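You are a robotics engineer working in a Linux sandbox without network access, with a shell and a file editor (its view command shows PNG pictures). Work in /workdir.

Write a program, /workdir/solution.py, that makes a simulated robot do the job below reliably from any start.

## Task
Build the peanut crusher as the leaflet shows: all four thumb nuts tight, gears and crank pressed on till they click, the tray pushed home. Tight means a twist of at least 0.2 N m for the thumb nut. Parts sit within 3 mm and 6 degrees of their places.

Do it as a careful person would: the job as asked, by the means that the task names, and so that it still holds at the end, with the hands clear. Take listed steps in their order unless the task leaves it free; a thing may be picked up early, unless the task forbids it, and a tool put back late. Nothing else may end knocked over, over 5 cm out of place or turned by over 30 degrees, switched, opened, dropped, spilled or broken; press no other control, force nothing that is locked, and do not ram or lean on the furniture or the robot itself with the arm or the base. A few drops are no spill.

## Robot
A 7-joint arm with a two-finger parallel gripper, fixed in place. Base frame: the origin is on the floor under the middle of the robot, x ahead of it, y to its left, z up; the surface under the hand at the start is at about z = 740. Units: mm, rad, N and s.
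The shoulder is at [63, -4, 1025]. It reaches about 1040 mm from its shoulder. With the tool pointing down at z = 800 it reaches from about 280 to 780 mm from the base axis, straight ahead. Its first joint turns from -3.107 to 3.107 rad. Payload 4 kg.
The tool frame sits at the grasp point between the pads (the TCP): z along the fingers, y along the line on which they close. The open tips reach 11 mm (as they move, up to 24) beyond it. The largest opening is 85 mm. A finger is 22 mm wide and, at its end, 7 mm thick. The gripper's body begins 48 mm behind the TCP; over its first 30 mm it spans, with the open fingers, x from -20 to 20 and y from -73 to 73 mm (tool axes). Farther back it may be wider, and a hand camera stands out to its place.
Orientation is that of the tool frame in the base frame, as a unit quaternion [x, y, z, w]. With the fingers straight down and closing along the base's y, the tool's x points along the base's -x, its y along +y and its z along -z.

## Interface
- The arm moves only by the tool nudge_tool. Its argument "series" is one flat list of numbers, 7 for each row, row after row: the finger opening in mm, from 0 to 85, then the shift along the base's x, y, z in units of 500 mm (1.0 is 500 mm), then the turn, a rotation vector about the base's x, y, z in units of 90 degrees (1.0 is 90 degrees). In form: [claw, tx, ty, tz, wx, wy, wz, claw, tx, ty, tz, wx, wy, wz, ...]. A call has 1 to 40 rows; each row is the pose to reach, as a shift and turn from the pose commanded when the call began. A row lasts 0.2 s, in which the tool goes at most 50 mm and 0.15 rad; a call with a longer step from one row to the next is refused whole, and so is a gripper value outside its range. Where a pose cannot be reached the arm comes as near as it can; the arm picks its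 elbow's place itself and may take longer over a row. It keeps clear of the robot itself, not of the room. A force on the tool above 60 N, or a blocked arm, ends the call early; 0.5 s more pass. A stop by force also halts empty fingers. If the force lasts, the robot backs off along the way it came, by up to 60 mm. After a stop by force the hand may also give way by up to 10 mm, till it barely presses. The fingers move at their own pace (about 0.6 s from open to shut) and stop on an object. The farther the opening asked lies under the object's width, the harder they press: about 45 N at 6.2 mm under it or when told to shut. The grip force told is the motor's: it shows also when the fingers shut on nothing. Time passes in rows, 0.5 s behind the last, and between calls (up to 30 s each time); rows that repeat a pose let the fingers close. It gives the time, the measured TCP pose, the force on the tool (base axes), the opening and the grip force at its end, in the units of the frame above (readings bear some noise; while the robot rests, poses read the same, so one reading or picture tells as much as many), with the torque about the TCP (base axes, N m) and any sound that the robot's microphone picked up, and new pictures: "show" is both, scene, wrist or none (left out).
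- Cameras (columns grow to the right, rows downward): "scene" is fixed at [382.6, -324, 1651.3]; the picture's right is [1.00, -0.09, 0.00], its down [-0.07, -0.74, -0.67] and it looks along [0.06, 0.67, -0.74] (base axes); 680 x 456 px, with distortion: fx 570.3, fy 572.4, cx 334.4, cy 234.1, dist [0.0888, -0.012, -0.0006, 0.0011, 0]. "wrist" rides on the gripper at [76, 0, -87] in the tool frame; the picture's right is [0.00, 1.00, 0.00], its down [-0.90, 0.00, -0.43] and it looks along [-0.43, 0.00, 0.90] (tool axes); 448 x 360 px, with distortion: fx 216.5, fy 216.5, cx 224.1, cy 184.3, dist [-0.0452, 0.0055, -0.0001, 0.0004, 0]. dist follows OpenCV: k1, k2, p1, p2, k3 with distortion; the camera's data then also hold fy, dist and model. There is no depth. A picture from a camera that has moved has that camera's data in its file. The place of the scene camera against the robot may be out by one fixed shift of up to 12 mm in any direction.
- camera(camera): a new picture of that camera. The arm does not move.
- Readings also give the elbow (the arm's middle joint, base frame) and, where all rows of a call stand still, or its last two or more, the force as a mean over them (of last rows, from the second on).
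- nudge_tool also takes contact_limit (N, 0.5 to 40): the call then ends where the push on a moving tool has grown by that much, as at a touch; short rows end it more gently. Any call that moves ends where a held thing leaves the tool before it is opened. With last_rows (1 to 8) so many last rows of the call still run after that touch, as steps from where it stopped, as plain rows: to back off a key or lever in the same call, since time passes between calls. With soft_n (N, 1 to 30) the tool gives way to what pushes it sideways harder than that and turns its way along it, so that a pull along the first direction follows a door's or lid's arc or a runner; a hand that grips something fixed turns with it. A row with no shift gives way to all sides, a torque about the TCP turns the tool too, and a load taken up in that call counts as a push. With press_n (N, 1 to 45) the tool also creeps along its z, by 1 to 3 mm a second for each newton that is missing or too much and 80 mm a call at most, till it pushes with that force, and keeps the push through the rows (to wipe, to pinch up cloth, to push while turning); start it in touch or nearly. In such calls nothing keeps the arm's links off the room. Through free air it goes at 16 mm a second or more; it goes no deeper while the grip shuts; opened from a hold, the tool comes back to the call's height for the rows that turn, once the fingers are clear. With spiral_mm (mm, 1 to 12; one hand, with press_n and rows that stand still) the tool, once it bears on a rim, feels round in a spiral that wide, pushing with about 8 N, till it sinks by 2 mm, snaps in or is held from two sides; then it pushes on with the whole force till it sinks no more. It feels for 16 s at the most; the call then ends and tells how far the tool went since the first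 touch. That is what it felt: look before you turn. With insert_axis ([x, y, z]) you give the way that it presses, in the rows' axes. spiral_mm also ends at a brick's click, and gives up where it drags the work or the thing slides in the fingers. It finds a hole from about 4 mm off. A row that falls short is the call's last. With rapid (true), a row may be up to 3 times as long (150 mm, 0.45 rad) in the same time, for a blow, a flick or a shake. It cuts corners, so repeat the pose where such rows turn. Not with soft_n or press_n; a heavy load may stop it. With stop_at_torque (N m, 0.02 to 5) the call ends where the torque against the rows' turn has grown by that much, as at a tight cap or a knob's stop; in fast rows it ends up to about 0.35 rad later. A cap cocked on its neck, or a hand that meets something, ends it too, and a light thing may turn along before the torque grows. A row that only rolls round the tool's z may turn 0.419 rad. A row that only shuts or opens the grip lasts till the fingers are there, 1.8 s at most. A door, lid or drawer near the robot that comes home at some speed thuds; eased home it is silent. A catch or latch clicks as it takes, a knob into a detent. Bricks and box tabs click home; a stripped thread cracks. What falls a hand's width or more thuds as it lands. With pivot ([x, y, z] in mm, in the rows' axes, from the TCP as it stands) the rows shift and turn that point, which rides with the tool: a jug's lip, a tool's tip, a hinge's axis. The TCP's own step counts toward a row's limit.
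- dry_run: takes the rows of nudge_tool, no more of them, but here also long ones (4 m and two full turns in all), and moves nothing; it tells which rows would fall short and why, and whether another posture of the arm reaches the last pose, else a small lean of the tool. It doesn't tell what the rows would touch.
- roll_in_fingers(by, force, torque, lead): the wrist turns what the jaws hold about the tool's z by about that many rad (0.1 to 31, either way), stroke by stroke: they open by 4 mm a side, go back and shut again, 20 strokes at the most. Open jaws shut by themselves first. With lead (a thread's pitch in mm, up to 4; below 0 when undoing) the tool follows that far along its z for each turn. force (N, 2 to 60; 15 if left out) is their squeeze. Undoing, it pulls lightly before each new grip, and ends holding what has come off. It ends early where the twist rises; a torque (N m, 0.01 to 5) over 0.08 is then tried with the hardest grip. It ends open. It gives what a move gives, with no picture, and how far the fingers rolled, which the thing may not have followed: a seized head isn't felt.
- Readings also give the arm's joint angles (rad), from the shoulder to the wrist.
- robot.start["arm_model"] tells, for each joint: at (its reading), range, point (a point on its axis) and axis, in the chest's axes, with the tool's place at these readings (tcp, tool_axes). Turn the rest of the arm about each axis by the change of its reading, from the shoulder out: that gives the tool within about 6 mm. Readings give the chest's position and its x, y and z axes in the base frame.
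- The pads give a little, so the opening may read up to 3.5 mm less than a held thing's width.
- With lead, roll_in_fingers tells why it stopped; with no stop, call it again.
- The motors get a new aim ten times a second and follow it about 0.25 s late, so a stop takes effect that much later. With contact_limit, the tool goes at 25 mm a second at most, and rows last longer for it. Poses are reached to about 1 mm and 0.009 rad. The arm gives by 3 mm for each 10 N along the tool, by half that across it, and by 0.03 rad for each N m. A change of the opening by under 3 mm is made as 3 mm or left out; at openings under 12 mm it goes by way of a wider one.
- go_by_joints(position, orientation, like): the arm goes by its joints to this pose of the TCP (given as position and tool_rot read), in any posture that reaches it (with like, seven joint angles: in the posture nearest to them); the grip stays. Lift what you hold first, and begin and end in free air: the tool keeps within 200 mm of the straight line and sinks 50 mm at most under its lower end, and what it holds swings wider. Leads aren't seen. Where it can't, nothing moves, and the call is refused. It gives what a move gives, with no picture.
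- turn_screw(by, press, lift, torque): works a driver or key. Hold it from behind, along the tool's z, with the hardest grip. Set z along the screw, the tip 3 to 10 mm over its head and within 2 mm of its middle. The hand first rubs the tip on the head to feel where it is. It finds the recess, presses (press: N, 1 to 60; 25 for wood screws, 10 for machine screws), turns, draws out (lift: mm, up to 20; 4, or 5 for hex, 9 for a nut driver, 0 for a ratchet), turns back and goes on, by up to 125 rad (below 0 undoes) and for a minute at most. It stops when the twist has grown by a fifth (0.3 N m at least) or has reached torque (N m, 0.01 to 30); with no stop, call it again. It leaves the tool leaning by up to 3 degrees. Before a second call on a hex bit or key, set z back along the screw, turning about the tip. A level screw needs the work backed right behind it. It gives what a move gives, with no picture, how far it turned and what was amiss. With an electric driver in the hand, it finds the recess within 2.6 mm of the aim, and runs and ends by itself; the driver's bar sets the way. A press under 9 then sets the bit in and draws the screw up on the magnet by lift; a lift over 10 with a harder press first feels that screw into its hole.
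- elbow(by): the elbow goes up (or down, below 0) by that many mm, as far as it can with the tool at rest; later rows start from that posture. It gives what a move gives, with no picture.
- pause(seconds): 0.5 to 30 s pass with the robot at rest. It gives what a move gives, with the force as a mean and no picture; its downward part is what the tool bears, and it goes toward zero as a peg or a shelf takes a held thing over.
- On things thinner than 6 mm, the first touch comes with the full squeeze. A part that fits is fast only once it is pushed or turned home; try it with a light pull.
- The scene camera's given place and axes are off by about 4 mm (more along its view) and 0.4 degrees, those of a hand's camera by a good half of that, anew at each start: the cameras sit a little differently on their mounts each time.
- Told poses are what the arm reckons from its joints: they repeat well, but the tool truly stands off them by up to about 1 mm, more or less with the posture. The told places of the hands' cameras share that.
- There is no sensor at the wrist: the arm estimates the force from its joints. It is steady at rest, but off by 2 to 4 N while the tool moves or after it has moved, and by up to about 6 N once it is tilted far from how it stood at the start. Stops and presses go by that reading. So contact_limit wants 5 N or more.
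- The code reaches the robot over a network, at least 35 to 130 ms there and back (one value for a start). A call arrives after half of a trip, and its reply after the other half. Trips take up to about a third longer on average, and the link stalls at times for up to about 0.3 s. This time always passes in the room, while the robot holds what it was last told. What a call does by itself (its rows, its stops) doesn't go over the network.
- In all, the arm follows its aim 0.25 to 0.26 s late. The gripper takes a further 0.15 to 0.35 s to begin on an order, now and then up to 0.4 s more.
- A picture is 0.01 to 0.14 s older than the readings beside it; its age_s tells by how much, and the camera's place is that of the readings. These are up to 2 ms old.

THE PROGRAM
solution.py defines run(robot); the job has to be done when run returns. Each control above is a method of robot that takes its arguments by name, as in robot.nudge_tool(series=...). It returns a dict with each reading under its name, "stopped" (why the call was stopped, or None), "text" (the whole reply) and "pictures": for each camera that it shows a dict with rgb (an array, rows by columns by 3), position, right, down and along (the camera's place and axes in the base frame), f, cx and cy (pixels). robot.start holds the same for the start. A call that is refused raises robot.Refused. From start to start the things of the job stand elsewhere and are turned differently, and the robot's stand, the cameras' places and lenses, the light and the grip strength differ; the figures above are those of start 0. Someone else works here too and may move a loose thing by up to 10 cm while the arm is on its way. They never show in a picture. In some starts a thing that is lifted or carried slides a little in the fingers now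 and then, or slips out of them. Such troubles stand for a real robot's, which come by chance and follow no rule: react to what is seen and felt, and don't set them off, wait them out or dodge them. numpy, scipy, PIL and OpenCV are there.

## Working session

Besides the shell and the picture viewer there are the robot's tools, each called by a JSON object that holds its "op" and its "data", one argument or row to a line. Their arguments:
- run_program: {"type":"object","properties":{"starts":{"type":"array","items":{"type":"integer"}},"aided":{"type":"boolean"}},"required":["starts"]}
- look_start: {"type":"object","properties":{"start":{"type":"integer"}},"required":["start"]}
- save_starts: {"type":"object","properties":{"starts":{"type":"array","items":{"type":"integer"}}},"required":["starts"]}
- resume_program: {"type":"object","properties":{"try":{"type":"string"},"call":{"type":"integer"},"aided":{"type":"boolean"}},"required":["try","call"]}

Start 0 reads:
time: 0.0
position: [381.0, 256.6, 1116.5]
tool_rot: [-0.001, 1.0, 0.0, 0.0]
force: [0.0, 0.0, 0.0]
moment: [0.0, 0.0, 0.0]
gripper_width: 85.2
grasp_force: 0.1
joint angles: [0.637, 0.234, -0.045, 1.365, 0.01, 1.545, 2.463]
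elbow: [140.9, 53.0, 1433.9]
chest position: [-0.0, 0.0, 1024.7]
chest axes: [[1.0, 0.0, 0.0], [0.0, 1.0, 0.0], [0.0, 0.0, 1.0]]
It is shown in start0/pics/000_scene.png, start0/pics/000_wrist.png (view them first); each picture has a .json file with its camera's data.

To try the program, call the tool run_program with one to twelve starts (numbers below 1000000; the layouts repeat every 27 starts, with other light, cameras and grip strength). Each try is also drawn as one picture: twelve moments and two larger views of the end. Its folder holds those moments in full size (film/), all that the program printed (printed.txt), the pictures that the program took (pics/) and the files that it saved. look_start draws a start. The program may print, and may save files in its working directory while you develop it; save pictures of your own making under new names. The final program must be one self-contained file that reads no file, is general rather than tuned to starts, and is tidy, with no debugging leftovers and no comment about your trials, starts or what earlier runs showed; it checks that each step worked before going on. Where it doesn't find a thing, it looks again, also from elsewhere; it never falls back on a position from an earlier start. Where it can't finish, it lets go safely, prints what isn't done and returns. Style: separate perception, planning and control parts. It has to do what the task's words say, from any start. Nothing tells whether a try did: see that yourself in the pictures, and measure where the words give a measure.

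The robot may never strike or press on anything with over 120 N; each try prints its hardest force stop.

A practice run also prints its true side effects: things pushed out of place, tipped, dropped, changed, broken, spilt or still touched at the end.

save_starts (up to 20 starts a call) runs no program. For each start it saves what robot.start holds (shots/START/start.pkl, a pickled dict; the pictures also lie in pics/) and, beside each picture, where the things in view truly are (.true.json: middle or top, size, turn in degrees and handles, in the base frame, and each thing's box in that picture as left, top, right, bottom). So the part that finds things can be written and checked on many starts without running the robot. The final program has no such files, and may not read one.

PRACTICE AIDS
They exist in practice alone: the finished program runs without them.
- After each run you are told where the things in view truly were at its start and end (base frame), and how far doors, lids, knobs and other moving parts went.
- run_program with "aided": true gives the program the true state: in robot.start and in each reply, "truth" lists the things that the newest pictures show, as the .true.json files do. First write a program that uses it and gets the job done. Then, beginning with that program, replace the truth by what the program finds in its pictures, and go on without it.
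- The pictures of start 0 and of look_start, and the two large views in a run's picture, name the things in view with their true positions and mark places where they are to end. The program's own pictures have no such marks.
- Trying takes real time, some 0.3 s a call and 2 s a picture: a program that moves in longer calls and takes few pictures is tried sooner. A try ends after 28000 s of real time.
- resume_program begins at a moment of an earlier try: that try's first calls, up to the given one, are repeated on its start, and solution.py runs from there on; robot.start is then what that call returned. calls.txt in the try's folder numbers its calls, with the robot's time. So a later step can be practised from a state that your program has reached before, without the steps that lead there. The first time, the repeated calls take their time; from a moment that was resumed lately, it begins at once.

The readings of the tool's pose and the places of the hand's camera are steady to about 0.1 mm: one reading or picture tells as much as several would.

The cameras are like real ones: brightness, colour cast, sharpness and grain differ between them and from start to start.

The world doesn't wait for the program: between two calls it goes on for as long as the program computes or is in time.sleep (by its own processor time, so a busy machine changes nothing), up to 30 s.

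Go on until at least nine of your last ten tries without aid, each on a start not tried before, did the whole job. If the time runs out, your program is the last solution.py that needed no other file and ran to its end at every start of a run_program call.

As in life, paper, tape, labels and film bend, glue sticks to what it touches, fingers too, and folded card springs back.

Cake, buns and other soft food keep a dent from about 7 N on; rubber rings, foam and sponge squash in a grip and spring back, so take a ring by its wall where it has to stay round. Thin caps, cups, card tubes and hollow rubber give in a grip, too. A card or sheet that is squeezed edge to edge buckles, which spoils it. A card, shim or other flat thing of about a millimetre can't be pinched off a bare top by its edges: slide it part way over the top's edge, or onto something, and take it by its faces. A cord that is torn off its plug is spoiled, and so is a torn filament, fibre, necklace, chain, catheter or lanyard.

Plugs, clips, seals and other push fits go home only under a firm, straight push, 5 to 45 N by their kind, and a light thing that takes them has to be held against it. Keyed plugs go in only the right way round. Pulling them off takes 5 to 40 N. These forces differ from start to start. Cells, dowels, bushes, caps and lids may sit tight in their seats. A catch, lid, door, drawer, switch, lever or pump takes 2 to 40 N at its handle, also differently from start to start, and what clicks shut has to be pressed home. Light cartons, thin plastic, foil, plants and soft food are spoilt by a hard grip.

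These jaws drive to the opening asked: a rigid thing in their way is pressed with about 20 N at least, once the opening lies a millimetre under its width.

```bash
cd /workdir; ls -laR . | head -50; nproc; free -g; python3 -c "import numpy, scipy, cv2, PIL; print(numpy.__version__, scipy.__version__, cv2.__version__, PIL.__version__)"; python3 --version; pip list 2>/dev/null
```

```text
.:
total 16
drwxr-xr-x  4 agent agent 4096 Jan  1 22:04 .
drwxr-xr-x 22 root  root  4096 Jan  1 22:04 ..
drwxr-xr-x  2 agent agent 4096 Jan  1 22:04 pics
drwxr-xr-x  3 agent agent 4096 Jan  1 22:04 start0

./pics:
total 8
drwxr-xr-x 2 agent agent 4096 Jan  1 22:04 .
drwxr-xr-x 4 agent agent 4096 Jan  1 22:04 ..

./start0:
total 12
drwxr-xr-x 3 agent agent 4096 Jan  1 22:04 .
drwxr-xr-x 4 agent agent 4096 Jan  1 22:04 ..
drwxr-xr-x 2 agent agent 4096 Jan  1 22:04 pics

./start0/pics:
total 680
drwxr-xr-x 2 agent agent   4096 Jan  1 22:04 .
drwxr-xr-x 3 agent agent   4096 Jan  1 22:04 ..
-rw-r--r-- 1 agent agent    273 Jan  1  1970 000_scene.json
-rw-r--r-- 1 agent agent 447008 Jan  1  1970 000_scene.png
-rw-r--r-- 1 agent agent    271 Jan  1  1970 000_wrist.json
-rw-r--r-- 1 agent agent 229311 Jan  1  1970 000_wrist.png
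2
               total        used        free      shared  buff/cache   available
Mem:               3           0           3           0           0           3
Swap:              0           0           0
2.3.5 1.16.1 4.12.0 12.3.0
Python 3.13.15
```

View /workdir/start0/pics/000_scene.png

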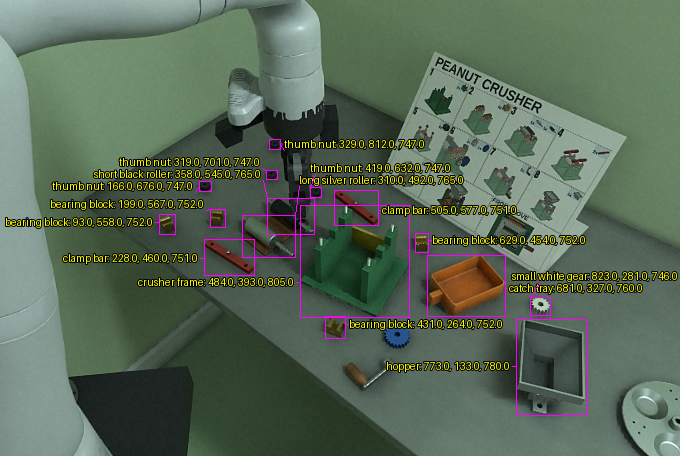

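View /workdir/start0/pics/000_wrist.png

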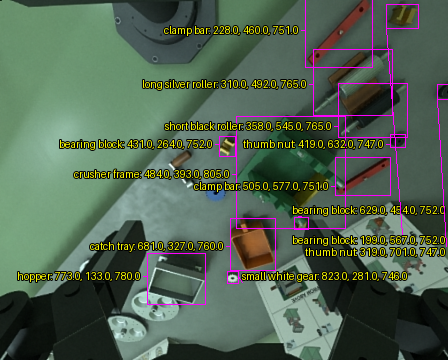

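{"op": "save_starts", "data": {
  "starts": [0,1,2,3,4,5,6,7,8,9,10,11,12,13,14,15,16,17,18,19]
}}

```text
shots/0: start.pkl, pics/000_scene.true.json, pics/000_wrist.true.json
shots/1: start.pkl, pics/000_scene.true.json, pics/000_wrist.true.json
shots/2: start.pkl, pics/000_scene.true.json, pics/000_wrist.true.json
shots/3: start.pkl, pics/000_scene.true.json, pics/000_wrist.true.json
shots/4: start.pkl, pics/000_scene.true.json, pics/000_wrist.true.json
shots/5: start.pkl, pics/000_scene.true.json, pics/000_wrist.true.json
shots/6: start.pkl, pics/000_scene.true.json, pics/000_wrist.true.json
shots/7: start.pkl, pics/000_scene.true.json, pics/000_wrist.true.json
shots/8: start.pkl, pics/000_scene.true.json, pics/000_wrist.true.json
shots/9: start.pkl, pics/000_scene.true.json, pics/000_wrist.true.json
shots/10: start.pkl, pics/000_scene.true.json, pics/000_wrist.true.json
shots/11: start.pkl, pics/000_scene.true.json, pics/000_wrist.true.json
shots/12: start.pkl, pics/000_scene.true.json, pics/000_wrist.true.json
shots/13: start.pkl, pics/000_scene.true.json, pics/000_wrist.true.json
shots/14: start.pkl, pics/000_scene.true.json, pics/000_wrist.true.json
shots/15: start.pkl, pics/000_scene.true.json, pics/000_wrist.true.json
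shots/16: start.pkl, pics/000_scene.true.json, pics/000_wrist.true.json
shots/17: start.pkl, pics/000_scene.true.json, pics/000_wrist.true.json
shots/18: start.pkl, pics/000_scene.true.json, pics/000_wrist.true.json
shots/19: start.pkl, pics/000_scene.true.json, pics/000_wrist.true.json
```

```bash
cd /workdir; cat start0/pics/*.json; ls -R shots | head -30; cat shots/0/pics/*scene*.true.json
```

```text
{"position": [382.6, -324.0, 1651.3], "right": [0.9958, -0.0912, 0.0], "down": [-0.0676, -0.739, -0.6703], "along": [0.0611, 0.6676, -0.742], "f": 570.3, "cx": 334.4, "cy": 234.1, "fy": 572.4, "dist": [0.0888, -0.012, -0.0006, 0.0011, 0], "model": "radial", "age_s": 0.078}{"position": [305.3, 255.1, 1203.6], "right": [-0.0025, 1.0, 0.0006], "down": [0.9027, 0.002, 0.4304], "along": [0.4304, 0.0016, -0.9027], "f": 216.5, "cx": 224.1, "cy": 184.3, "fy": 216.5, "dist": [-0.0452, 0.0055, -0.0001, 0.0004, 0], "model": "radial", "age_s": 0.037}shots:
0
1
10
11
12
13
14
15
16
17
18
19
2
3
4
5
6
7
8
9

shots/0:
pics
start.pkl

shots/0/pics:
000_scene.json
000_scene.png
000_scene.true.json
{"time_s": 0.0, "things": [{"name": "crusher frame", "centre": [484.0, 393.0, 805.0], "size": [170.0, 150.0, 131.0], "yaw": -35.0, "tilt": 0, "foot_top_z": [740.0, 871.0], "box": [300, 205, 409, 317]}, {"name": "bearing block", "centre": [629.0, 454.0, 752.0], "size": [21.0, 30.0, 24.0], "yaw": 178.0, "tilt": 0, "foot_top_z": [740.0, 764.0], "box": [415, 233, 428, 252]}, {"name": "bearing block", "centre": [431.0, 264.0, 752.0], "size": [21.0, 30.0, 24.0], "yaw": -120.0, "tilt": 0, "foot_top_z": [740.0, 764.0], "box": [325, 316, 345, 338]}, {"name": "bearing block", "centre": [199.0, 567.0, 752.0], "size": [21.0, 30.0, 24.0], "yaw": 168.0, "tilt": 0, "foot_top_z": [740.0, 764.0], "box": [210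, 209, 225, 227]}, {"name": "bearing block", "centre": [93.0, 558.0, 752.0], "size": [21.0, 30.0, 24.0], "yaw": -154.0, "tilt": 0, "foot_top_z": [740.0, 764.0], "box": [159, 214, 175, 234]}, {"name": "long silver roller", "centre": [310.0, 492.0, 765.0], "size": [35.0, 35.0, 155.0], "yaw": -139.0, "tilt": 90, "foot_top_z": [747.0, 784.0], "box": [242, 215, 295, 257]}, {"name": "short black roller", "centre": [358.0, 545.0, 765.0], "size": [35.0, 35.0, 138.0], "yaw": -139.0, "tilt": 90, "foot_top_z": [747.0, 784.0], "box": [267, 198, 314, 234]}, {"name": "clamp bar", "centre": [228.0, 460.0, 751.0], "size": [16.0, 124.0, 22.0], "yaw": -132.0, "tilt": 0, "foot_top_z": [740.0, 762.0], "box": [204, 239, 254, 275]}, {"name": "clamp bar", "centre": [505.0, 577.0, 751.0], "size": [16.0, 124.0, 22.0], "yaw": -142.0, "tilt": 0, "foot_top_z": [740.0, 762.0], "box": [334, 190, 378, 225]}, {"name": "hopper", "centre": [773.0, 133.0, 780.0], "size": [124.0, 96.0, 81.0], "yaw": -111.0, "tilt": 0, "foot_top_z": [740.0, 821.0], "box": [516, 319, 586, 415]}, {"name": "catch tray", "centre": [681.0, 327.0, 760.0], "size": [82.0, 142.0, 40.0], "yaw": -69.0, "tilt": 0, "foot_top_z": [740.0, 780.0], "box": [427, 255, 505, 316]}, {"name": "thumb nut", "centre": [329.0, 812.0, 747.0], "size": [25.0, 24.0, 15.0], "yaw": 119.0, "tilt": 0, "foot_top_z": [740.0, 755.0], "box": [269, 139, 280, 149]}, {"name": "thumb nut", "centre": [166.0, 676.0, 747.0], "size": [25.0, 24.0, 15.0], "yaw": 153.0, "tilt": 0, "foot_top_z": [740.0, 755.0], "box": [199, 181, 211, 191]}, {"name": "thumb nut", "centre": [419.0, 632.0, 747.0], "size": [25.0, 24.0, 15.0], "yaw": -52.0, "tilt": 0, "foot_top_z": [740.0, 755.0], "box": [310, 187, 321, 197]}, {"name": "thumb nut", "centre": [319.0, 701.0, 747.0], "size": [25.0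, 24.0, 15.0], "yaw": 24.0, "tilt": 0, "foot_top_z": [740.0, 755.0], "box": [266, 170, 277, 179]}, {"name": "small white gear", "centre": [823.0, 281.0, 746.0], "size": [29.0, 29.0, 12.0], "yaw": -140.0, "tilt": 0, "foot_top_z": [740.0, 752.0], "box": [530, 297, 550, 315]}]}
```

```bash
cd /workdir; cat > dump.py <<'E'
import pickle,json,sys
s=pickle.load(open('shots/0/start.pkl','rb'))
def show(d,p=''):
    for k,v in d.items():
        if isinstance(v,dict): print(p+k); show(v,p+'  ')
        elif hasattr(v,'shape'): print(p,k,v.shape)
        else: print(p,k,repr(v))
show(s)
E
python3 dump.py; ls shots/0/pics; python3 -c "
from PIL import Image
im=Image.open('shots/0/pics/000_scene.png');print(im.size)
im.resize((1700,1140),Image.LANCZOS).save('/tmp/a.png')
im.crop((380,40,640,280)).resize((1300,1200),Image.LANCZOS).save('/tmp/b.png')
"
```

```text
 stopped None
 text 'time: 0.0\nposition: [381.0, 256.6, 1116.5]\ntool_rot: [-0.001, 1.0, 0.0, 0.0]\nforce: [0.0, 0.0, 0.0]\nmoment: [0.0, 0.0, 0.0]\ngripper_width: 85.2\ngrasp_force: 0.1\njoint angles: [0.637, 0.234, -0.045, 1.365, 0.01, 1.545, 2.463]\nelbow: [140.9, 53.0, 1433.9]\nchest position: [-0.0, 0.0, 1024.7]\nchest axes: [[1.0, 0.0, 0.0], [0.0, 1.0, 0.0], [0.0, 0.0, 1.0]]'
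 time 0.0
 position [381.0, 256.6, 1116.5]
 tool_rot [-0.001, 1.0, 0.0, 0.0]
 force [0.0, 0.0, 0.0]
 moment [0.0, 0.0, 0.0]
 gripper_width 85.2
 grasp_force 0.1
 joint angles [0.637, 0.234, -0.045, 1.365, 0.01, 1.545, 2.463]
 elbow [140.9, 53.0, 1433.9]
 chest position [-0.0, 0.0, 1024.7]
 chest axes [[1.0, 0.0, 0.0], [0.0, 1.0, 0.0], [0.0, 0.0, 1.0]]
pictures
  scene
     position (3,)
     right (3,)
     down (3,)
     along (3,)
     f 570.3
     cx 334.4
     cy 234.1
     fy 572.4
     dist (5,)
     model 'radial'
     age_s 0.078
     rgb (456, 680, 3)
  wrist
     position (3,)
     right (3,)
     down (3,)
     along (3,)
     f 216.5
     cx 224.1
     cy 184.3
     fy 216.5
     dist (5,)
     model 'radial'
     age_s 0.037
     rgb (360, 448, 3)
arm_model
   at [0.63722, 0.23353, -0.04503, 1.36432, 0.0103, 1.54427, 2.46231]
   range [[-3.05433, 3.05433], [-2.19911, 2.19911], [-3.05433, 3.05433], [0.03491, 2.53073], [-3.05433, 3.05433], [-2.04204, 2.04204], [-3.05433, 3.05433]]
   point [[60.0, 0.0, -128.4], [63.2, -4.3, 0.0], [106.1, 19.5, 204.7], [141.2, 53.4, 409.4], [299.0, 189.6, 403.9], [381.2, 256.5, 401.0], [381.0, 256.6, 233.6]]
   axis [[0.0, 0.0, 1.0], [-0.595, 0.8037, 0.0], [-0.186, -0.1377, -0.9729], [-0.6296, 0.7768, 0.0104], [-0.7764, -0.6296, 0.0268], [-0.6299, 0.7767, 0.0002], [0.0003, 0.0, 1.0]]
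   slides [False, False, False, False, False, False, False]
   tcp [381.0, 256.6, 91.5]
   tool_axes [[-1.0, -0.0021, 0.0003], [-0.0021, 1.0, 0.0], [-0.0003, 0.0, -1.0]]
000_scene.json
000_scene.png
000_scene.true.json
000_wrist.json
000_wrist.png
000_wrist.true.json
(680, 456)
```

View /tmp/a.png

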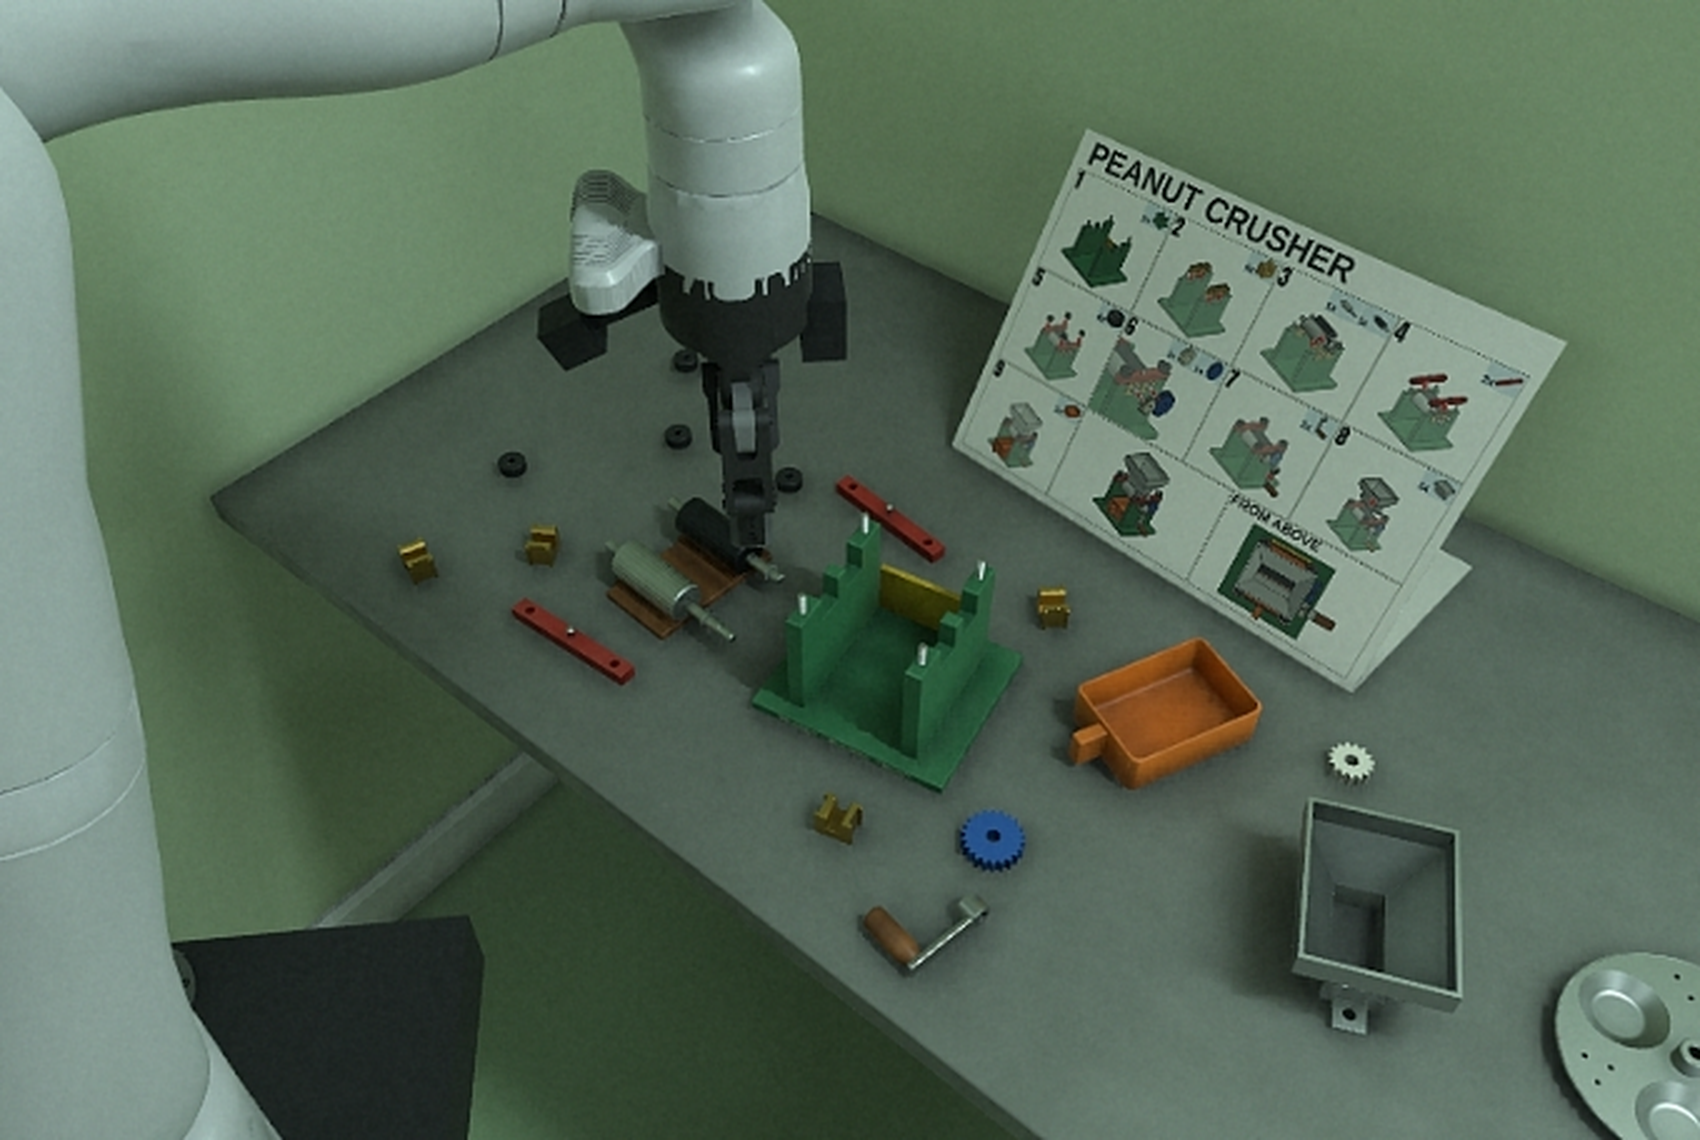

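View /tmp/b.png

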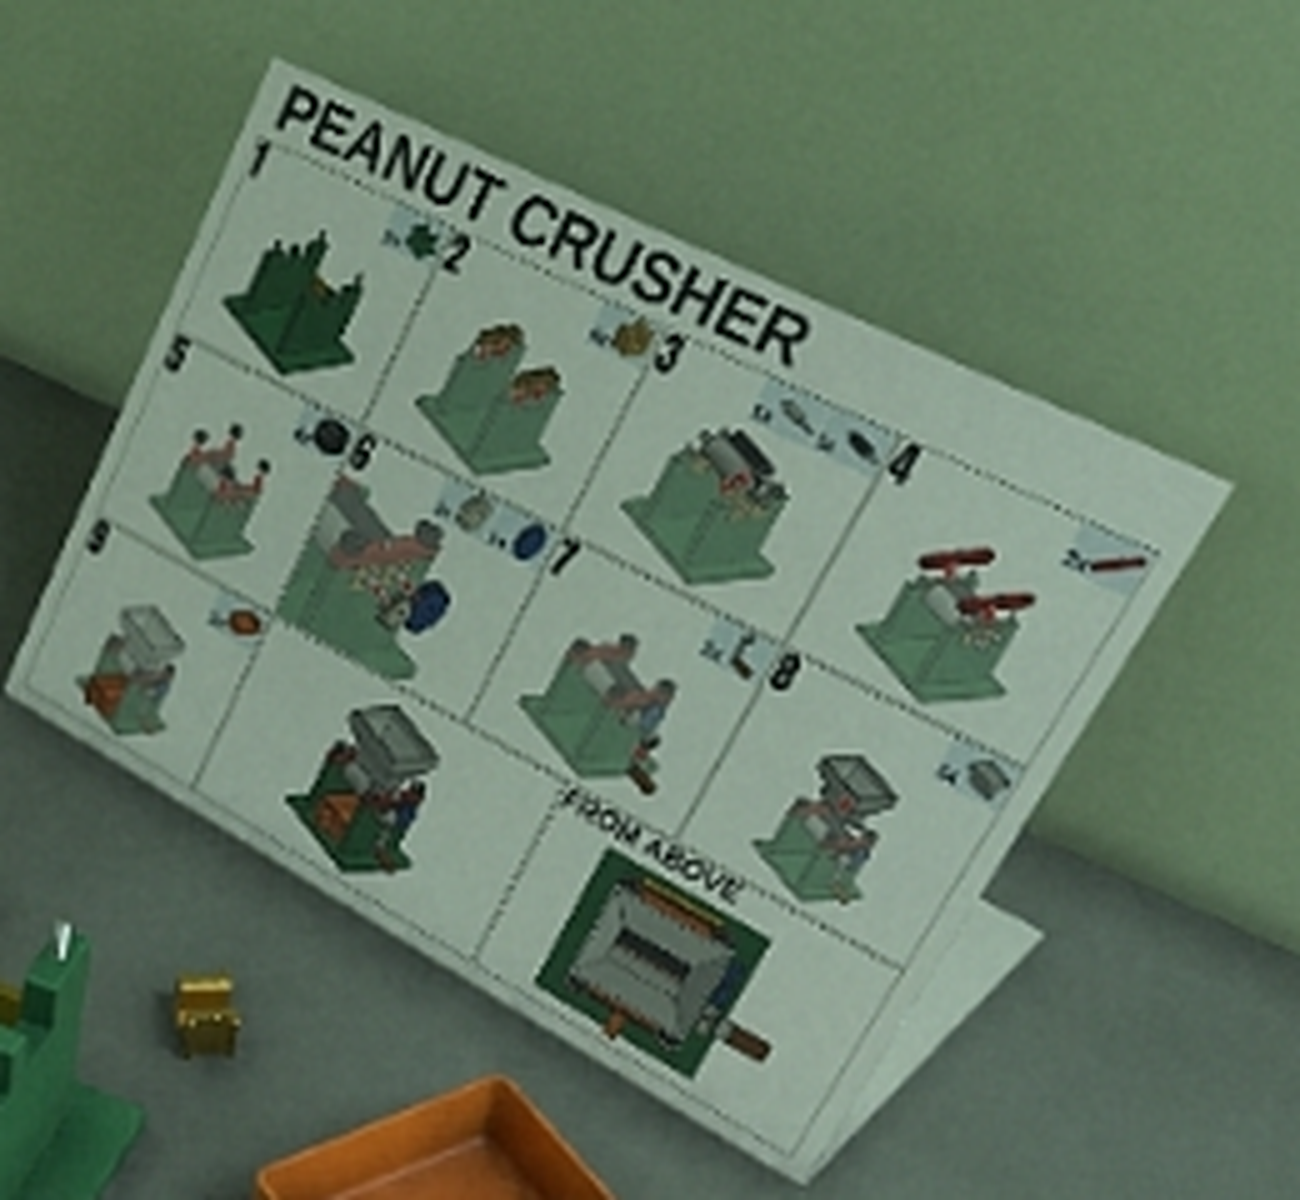

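{"op": "save_starts", "data": {
  "starts": [20,21,22,23,24,25,26,27,28,29,30,31,32,33,34,35,36,37,38,39]
}}

```text
shots/20: start.pkl, pics/000_scene.true.json, pics/000_wrist.true.json
shots/21: start.pkl, pics/000_scene.true.json, pics/000_wrist.true.json
shots/22: start.pkl, pics/000_scene.true.json, pics/000_wrist.true.json
shots/23: start.pkl, pics/000_scene.true.json, pics/000_wrist.true.json
shots/24: start.pkl, pics/000_scene.true.json, pics/000_wrist.true.json
shots/25: start.pkl, pics/000_scene.true.json, pics/000_wrist.true.json
shots/26: start.pkl, pics/000_scene.true.json, pics/000_wrist.true.json
shots/27: start.pkl, pics/000_scene.true.json, pics/000_wrist.true.json
shots/28: start.pkl, pics/000_scene.true.json, pics/000_wrist.true.json
shots/29: start.pkl, pics/000_scene.true.json, pics/000_wrist.true.json
shots/30: start.pkl, pics/000_scene.true.json, pics/000_wrist.true.json
shots/31: start.pkl, pics/000_scene.true.json, pics/000_wrist.true.json
shots/32: start.pkl, pics/000_scene.true.json, pics/000_wrist.true.json
shots/33: start.pkl, pics/000_scene.true.json, pics/000_wrist.true.json
shots/34: start.pkl, pics/000_scene.true.json, pics/000_wrist.true.json
shots/35: start.pkl, pics/000_scene.true.json, pics/000_wrist.true.json
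shots/36: start.pkl, pics/000_scene.true.json, pics/000_wrist.true.json
shots/37: start.pkl, pics/000_scene.true.json, pics/000_wrist.true.json
shots/38: start.pkl, pics/000_scene.true.json, pics/000_wrist.true.json
shots/39: start.pkl, pics/000_scene.true.json, pics/000_wrist.true.json
```

```bash
cd /workdir; python3 -c "
from PIL import Image
for k in range(5):
    M=Image.new('RGB',(680*3,456*2))
    for i in range(6):
        s=k*6+i
        M.paste(Image.open(f'shots/{s}/pics/000_scene.png'),(680*(i%3),456*(i//3)))
    M.save(f'/tmp/m{k}.png')
"
```

```text
(no output)
```

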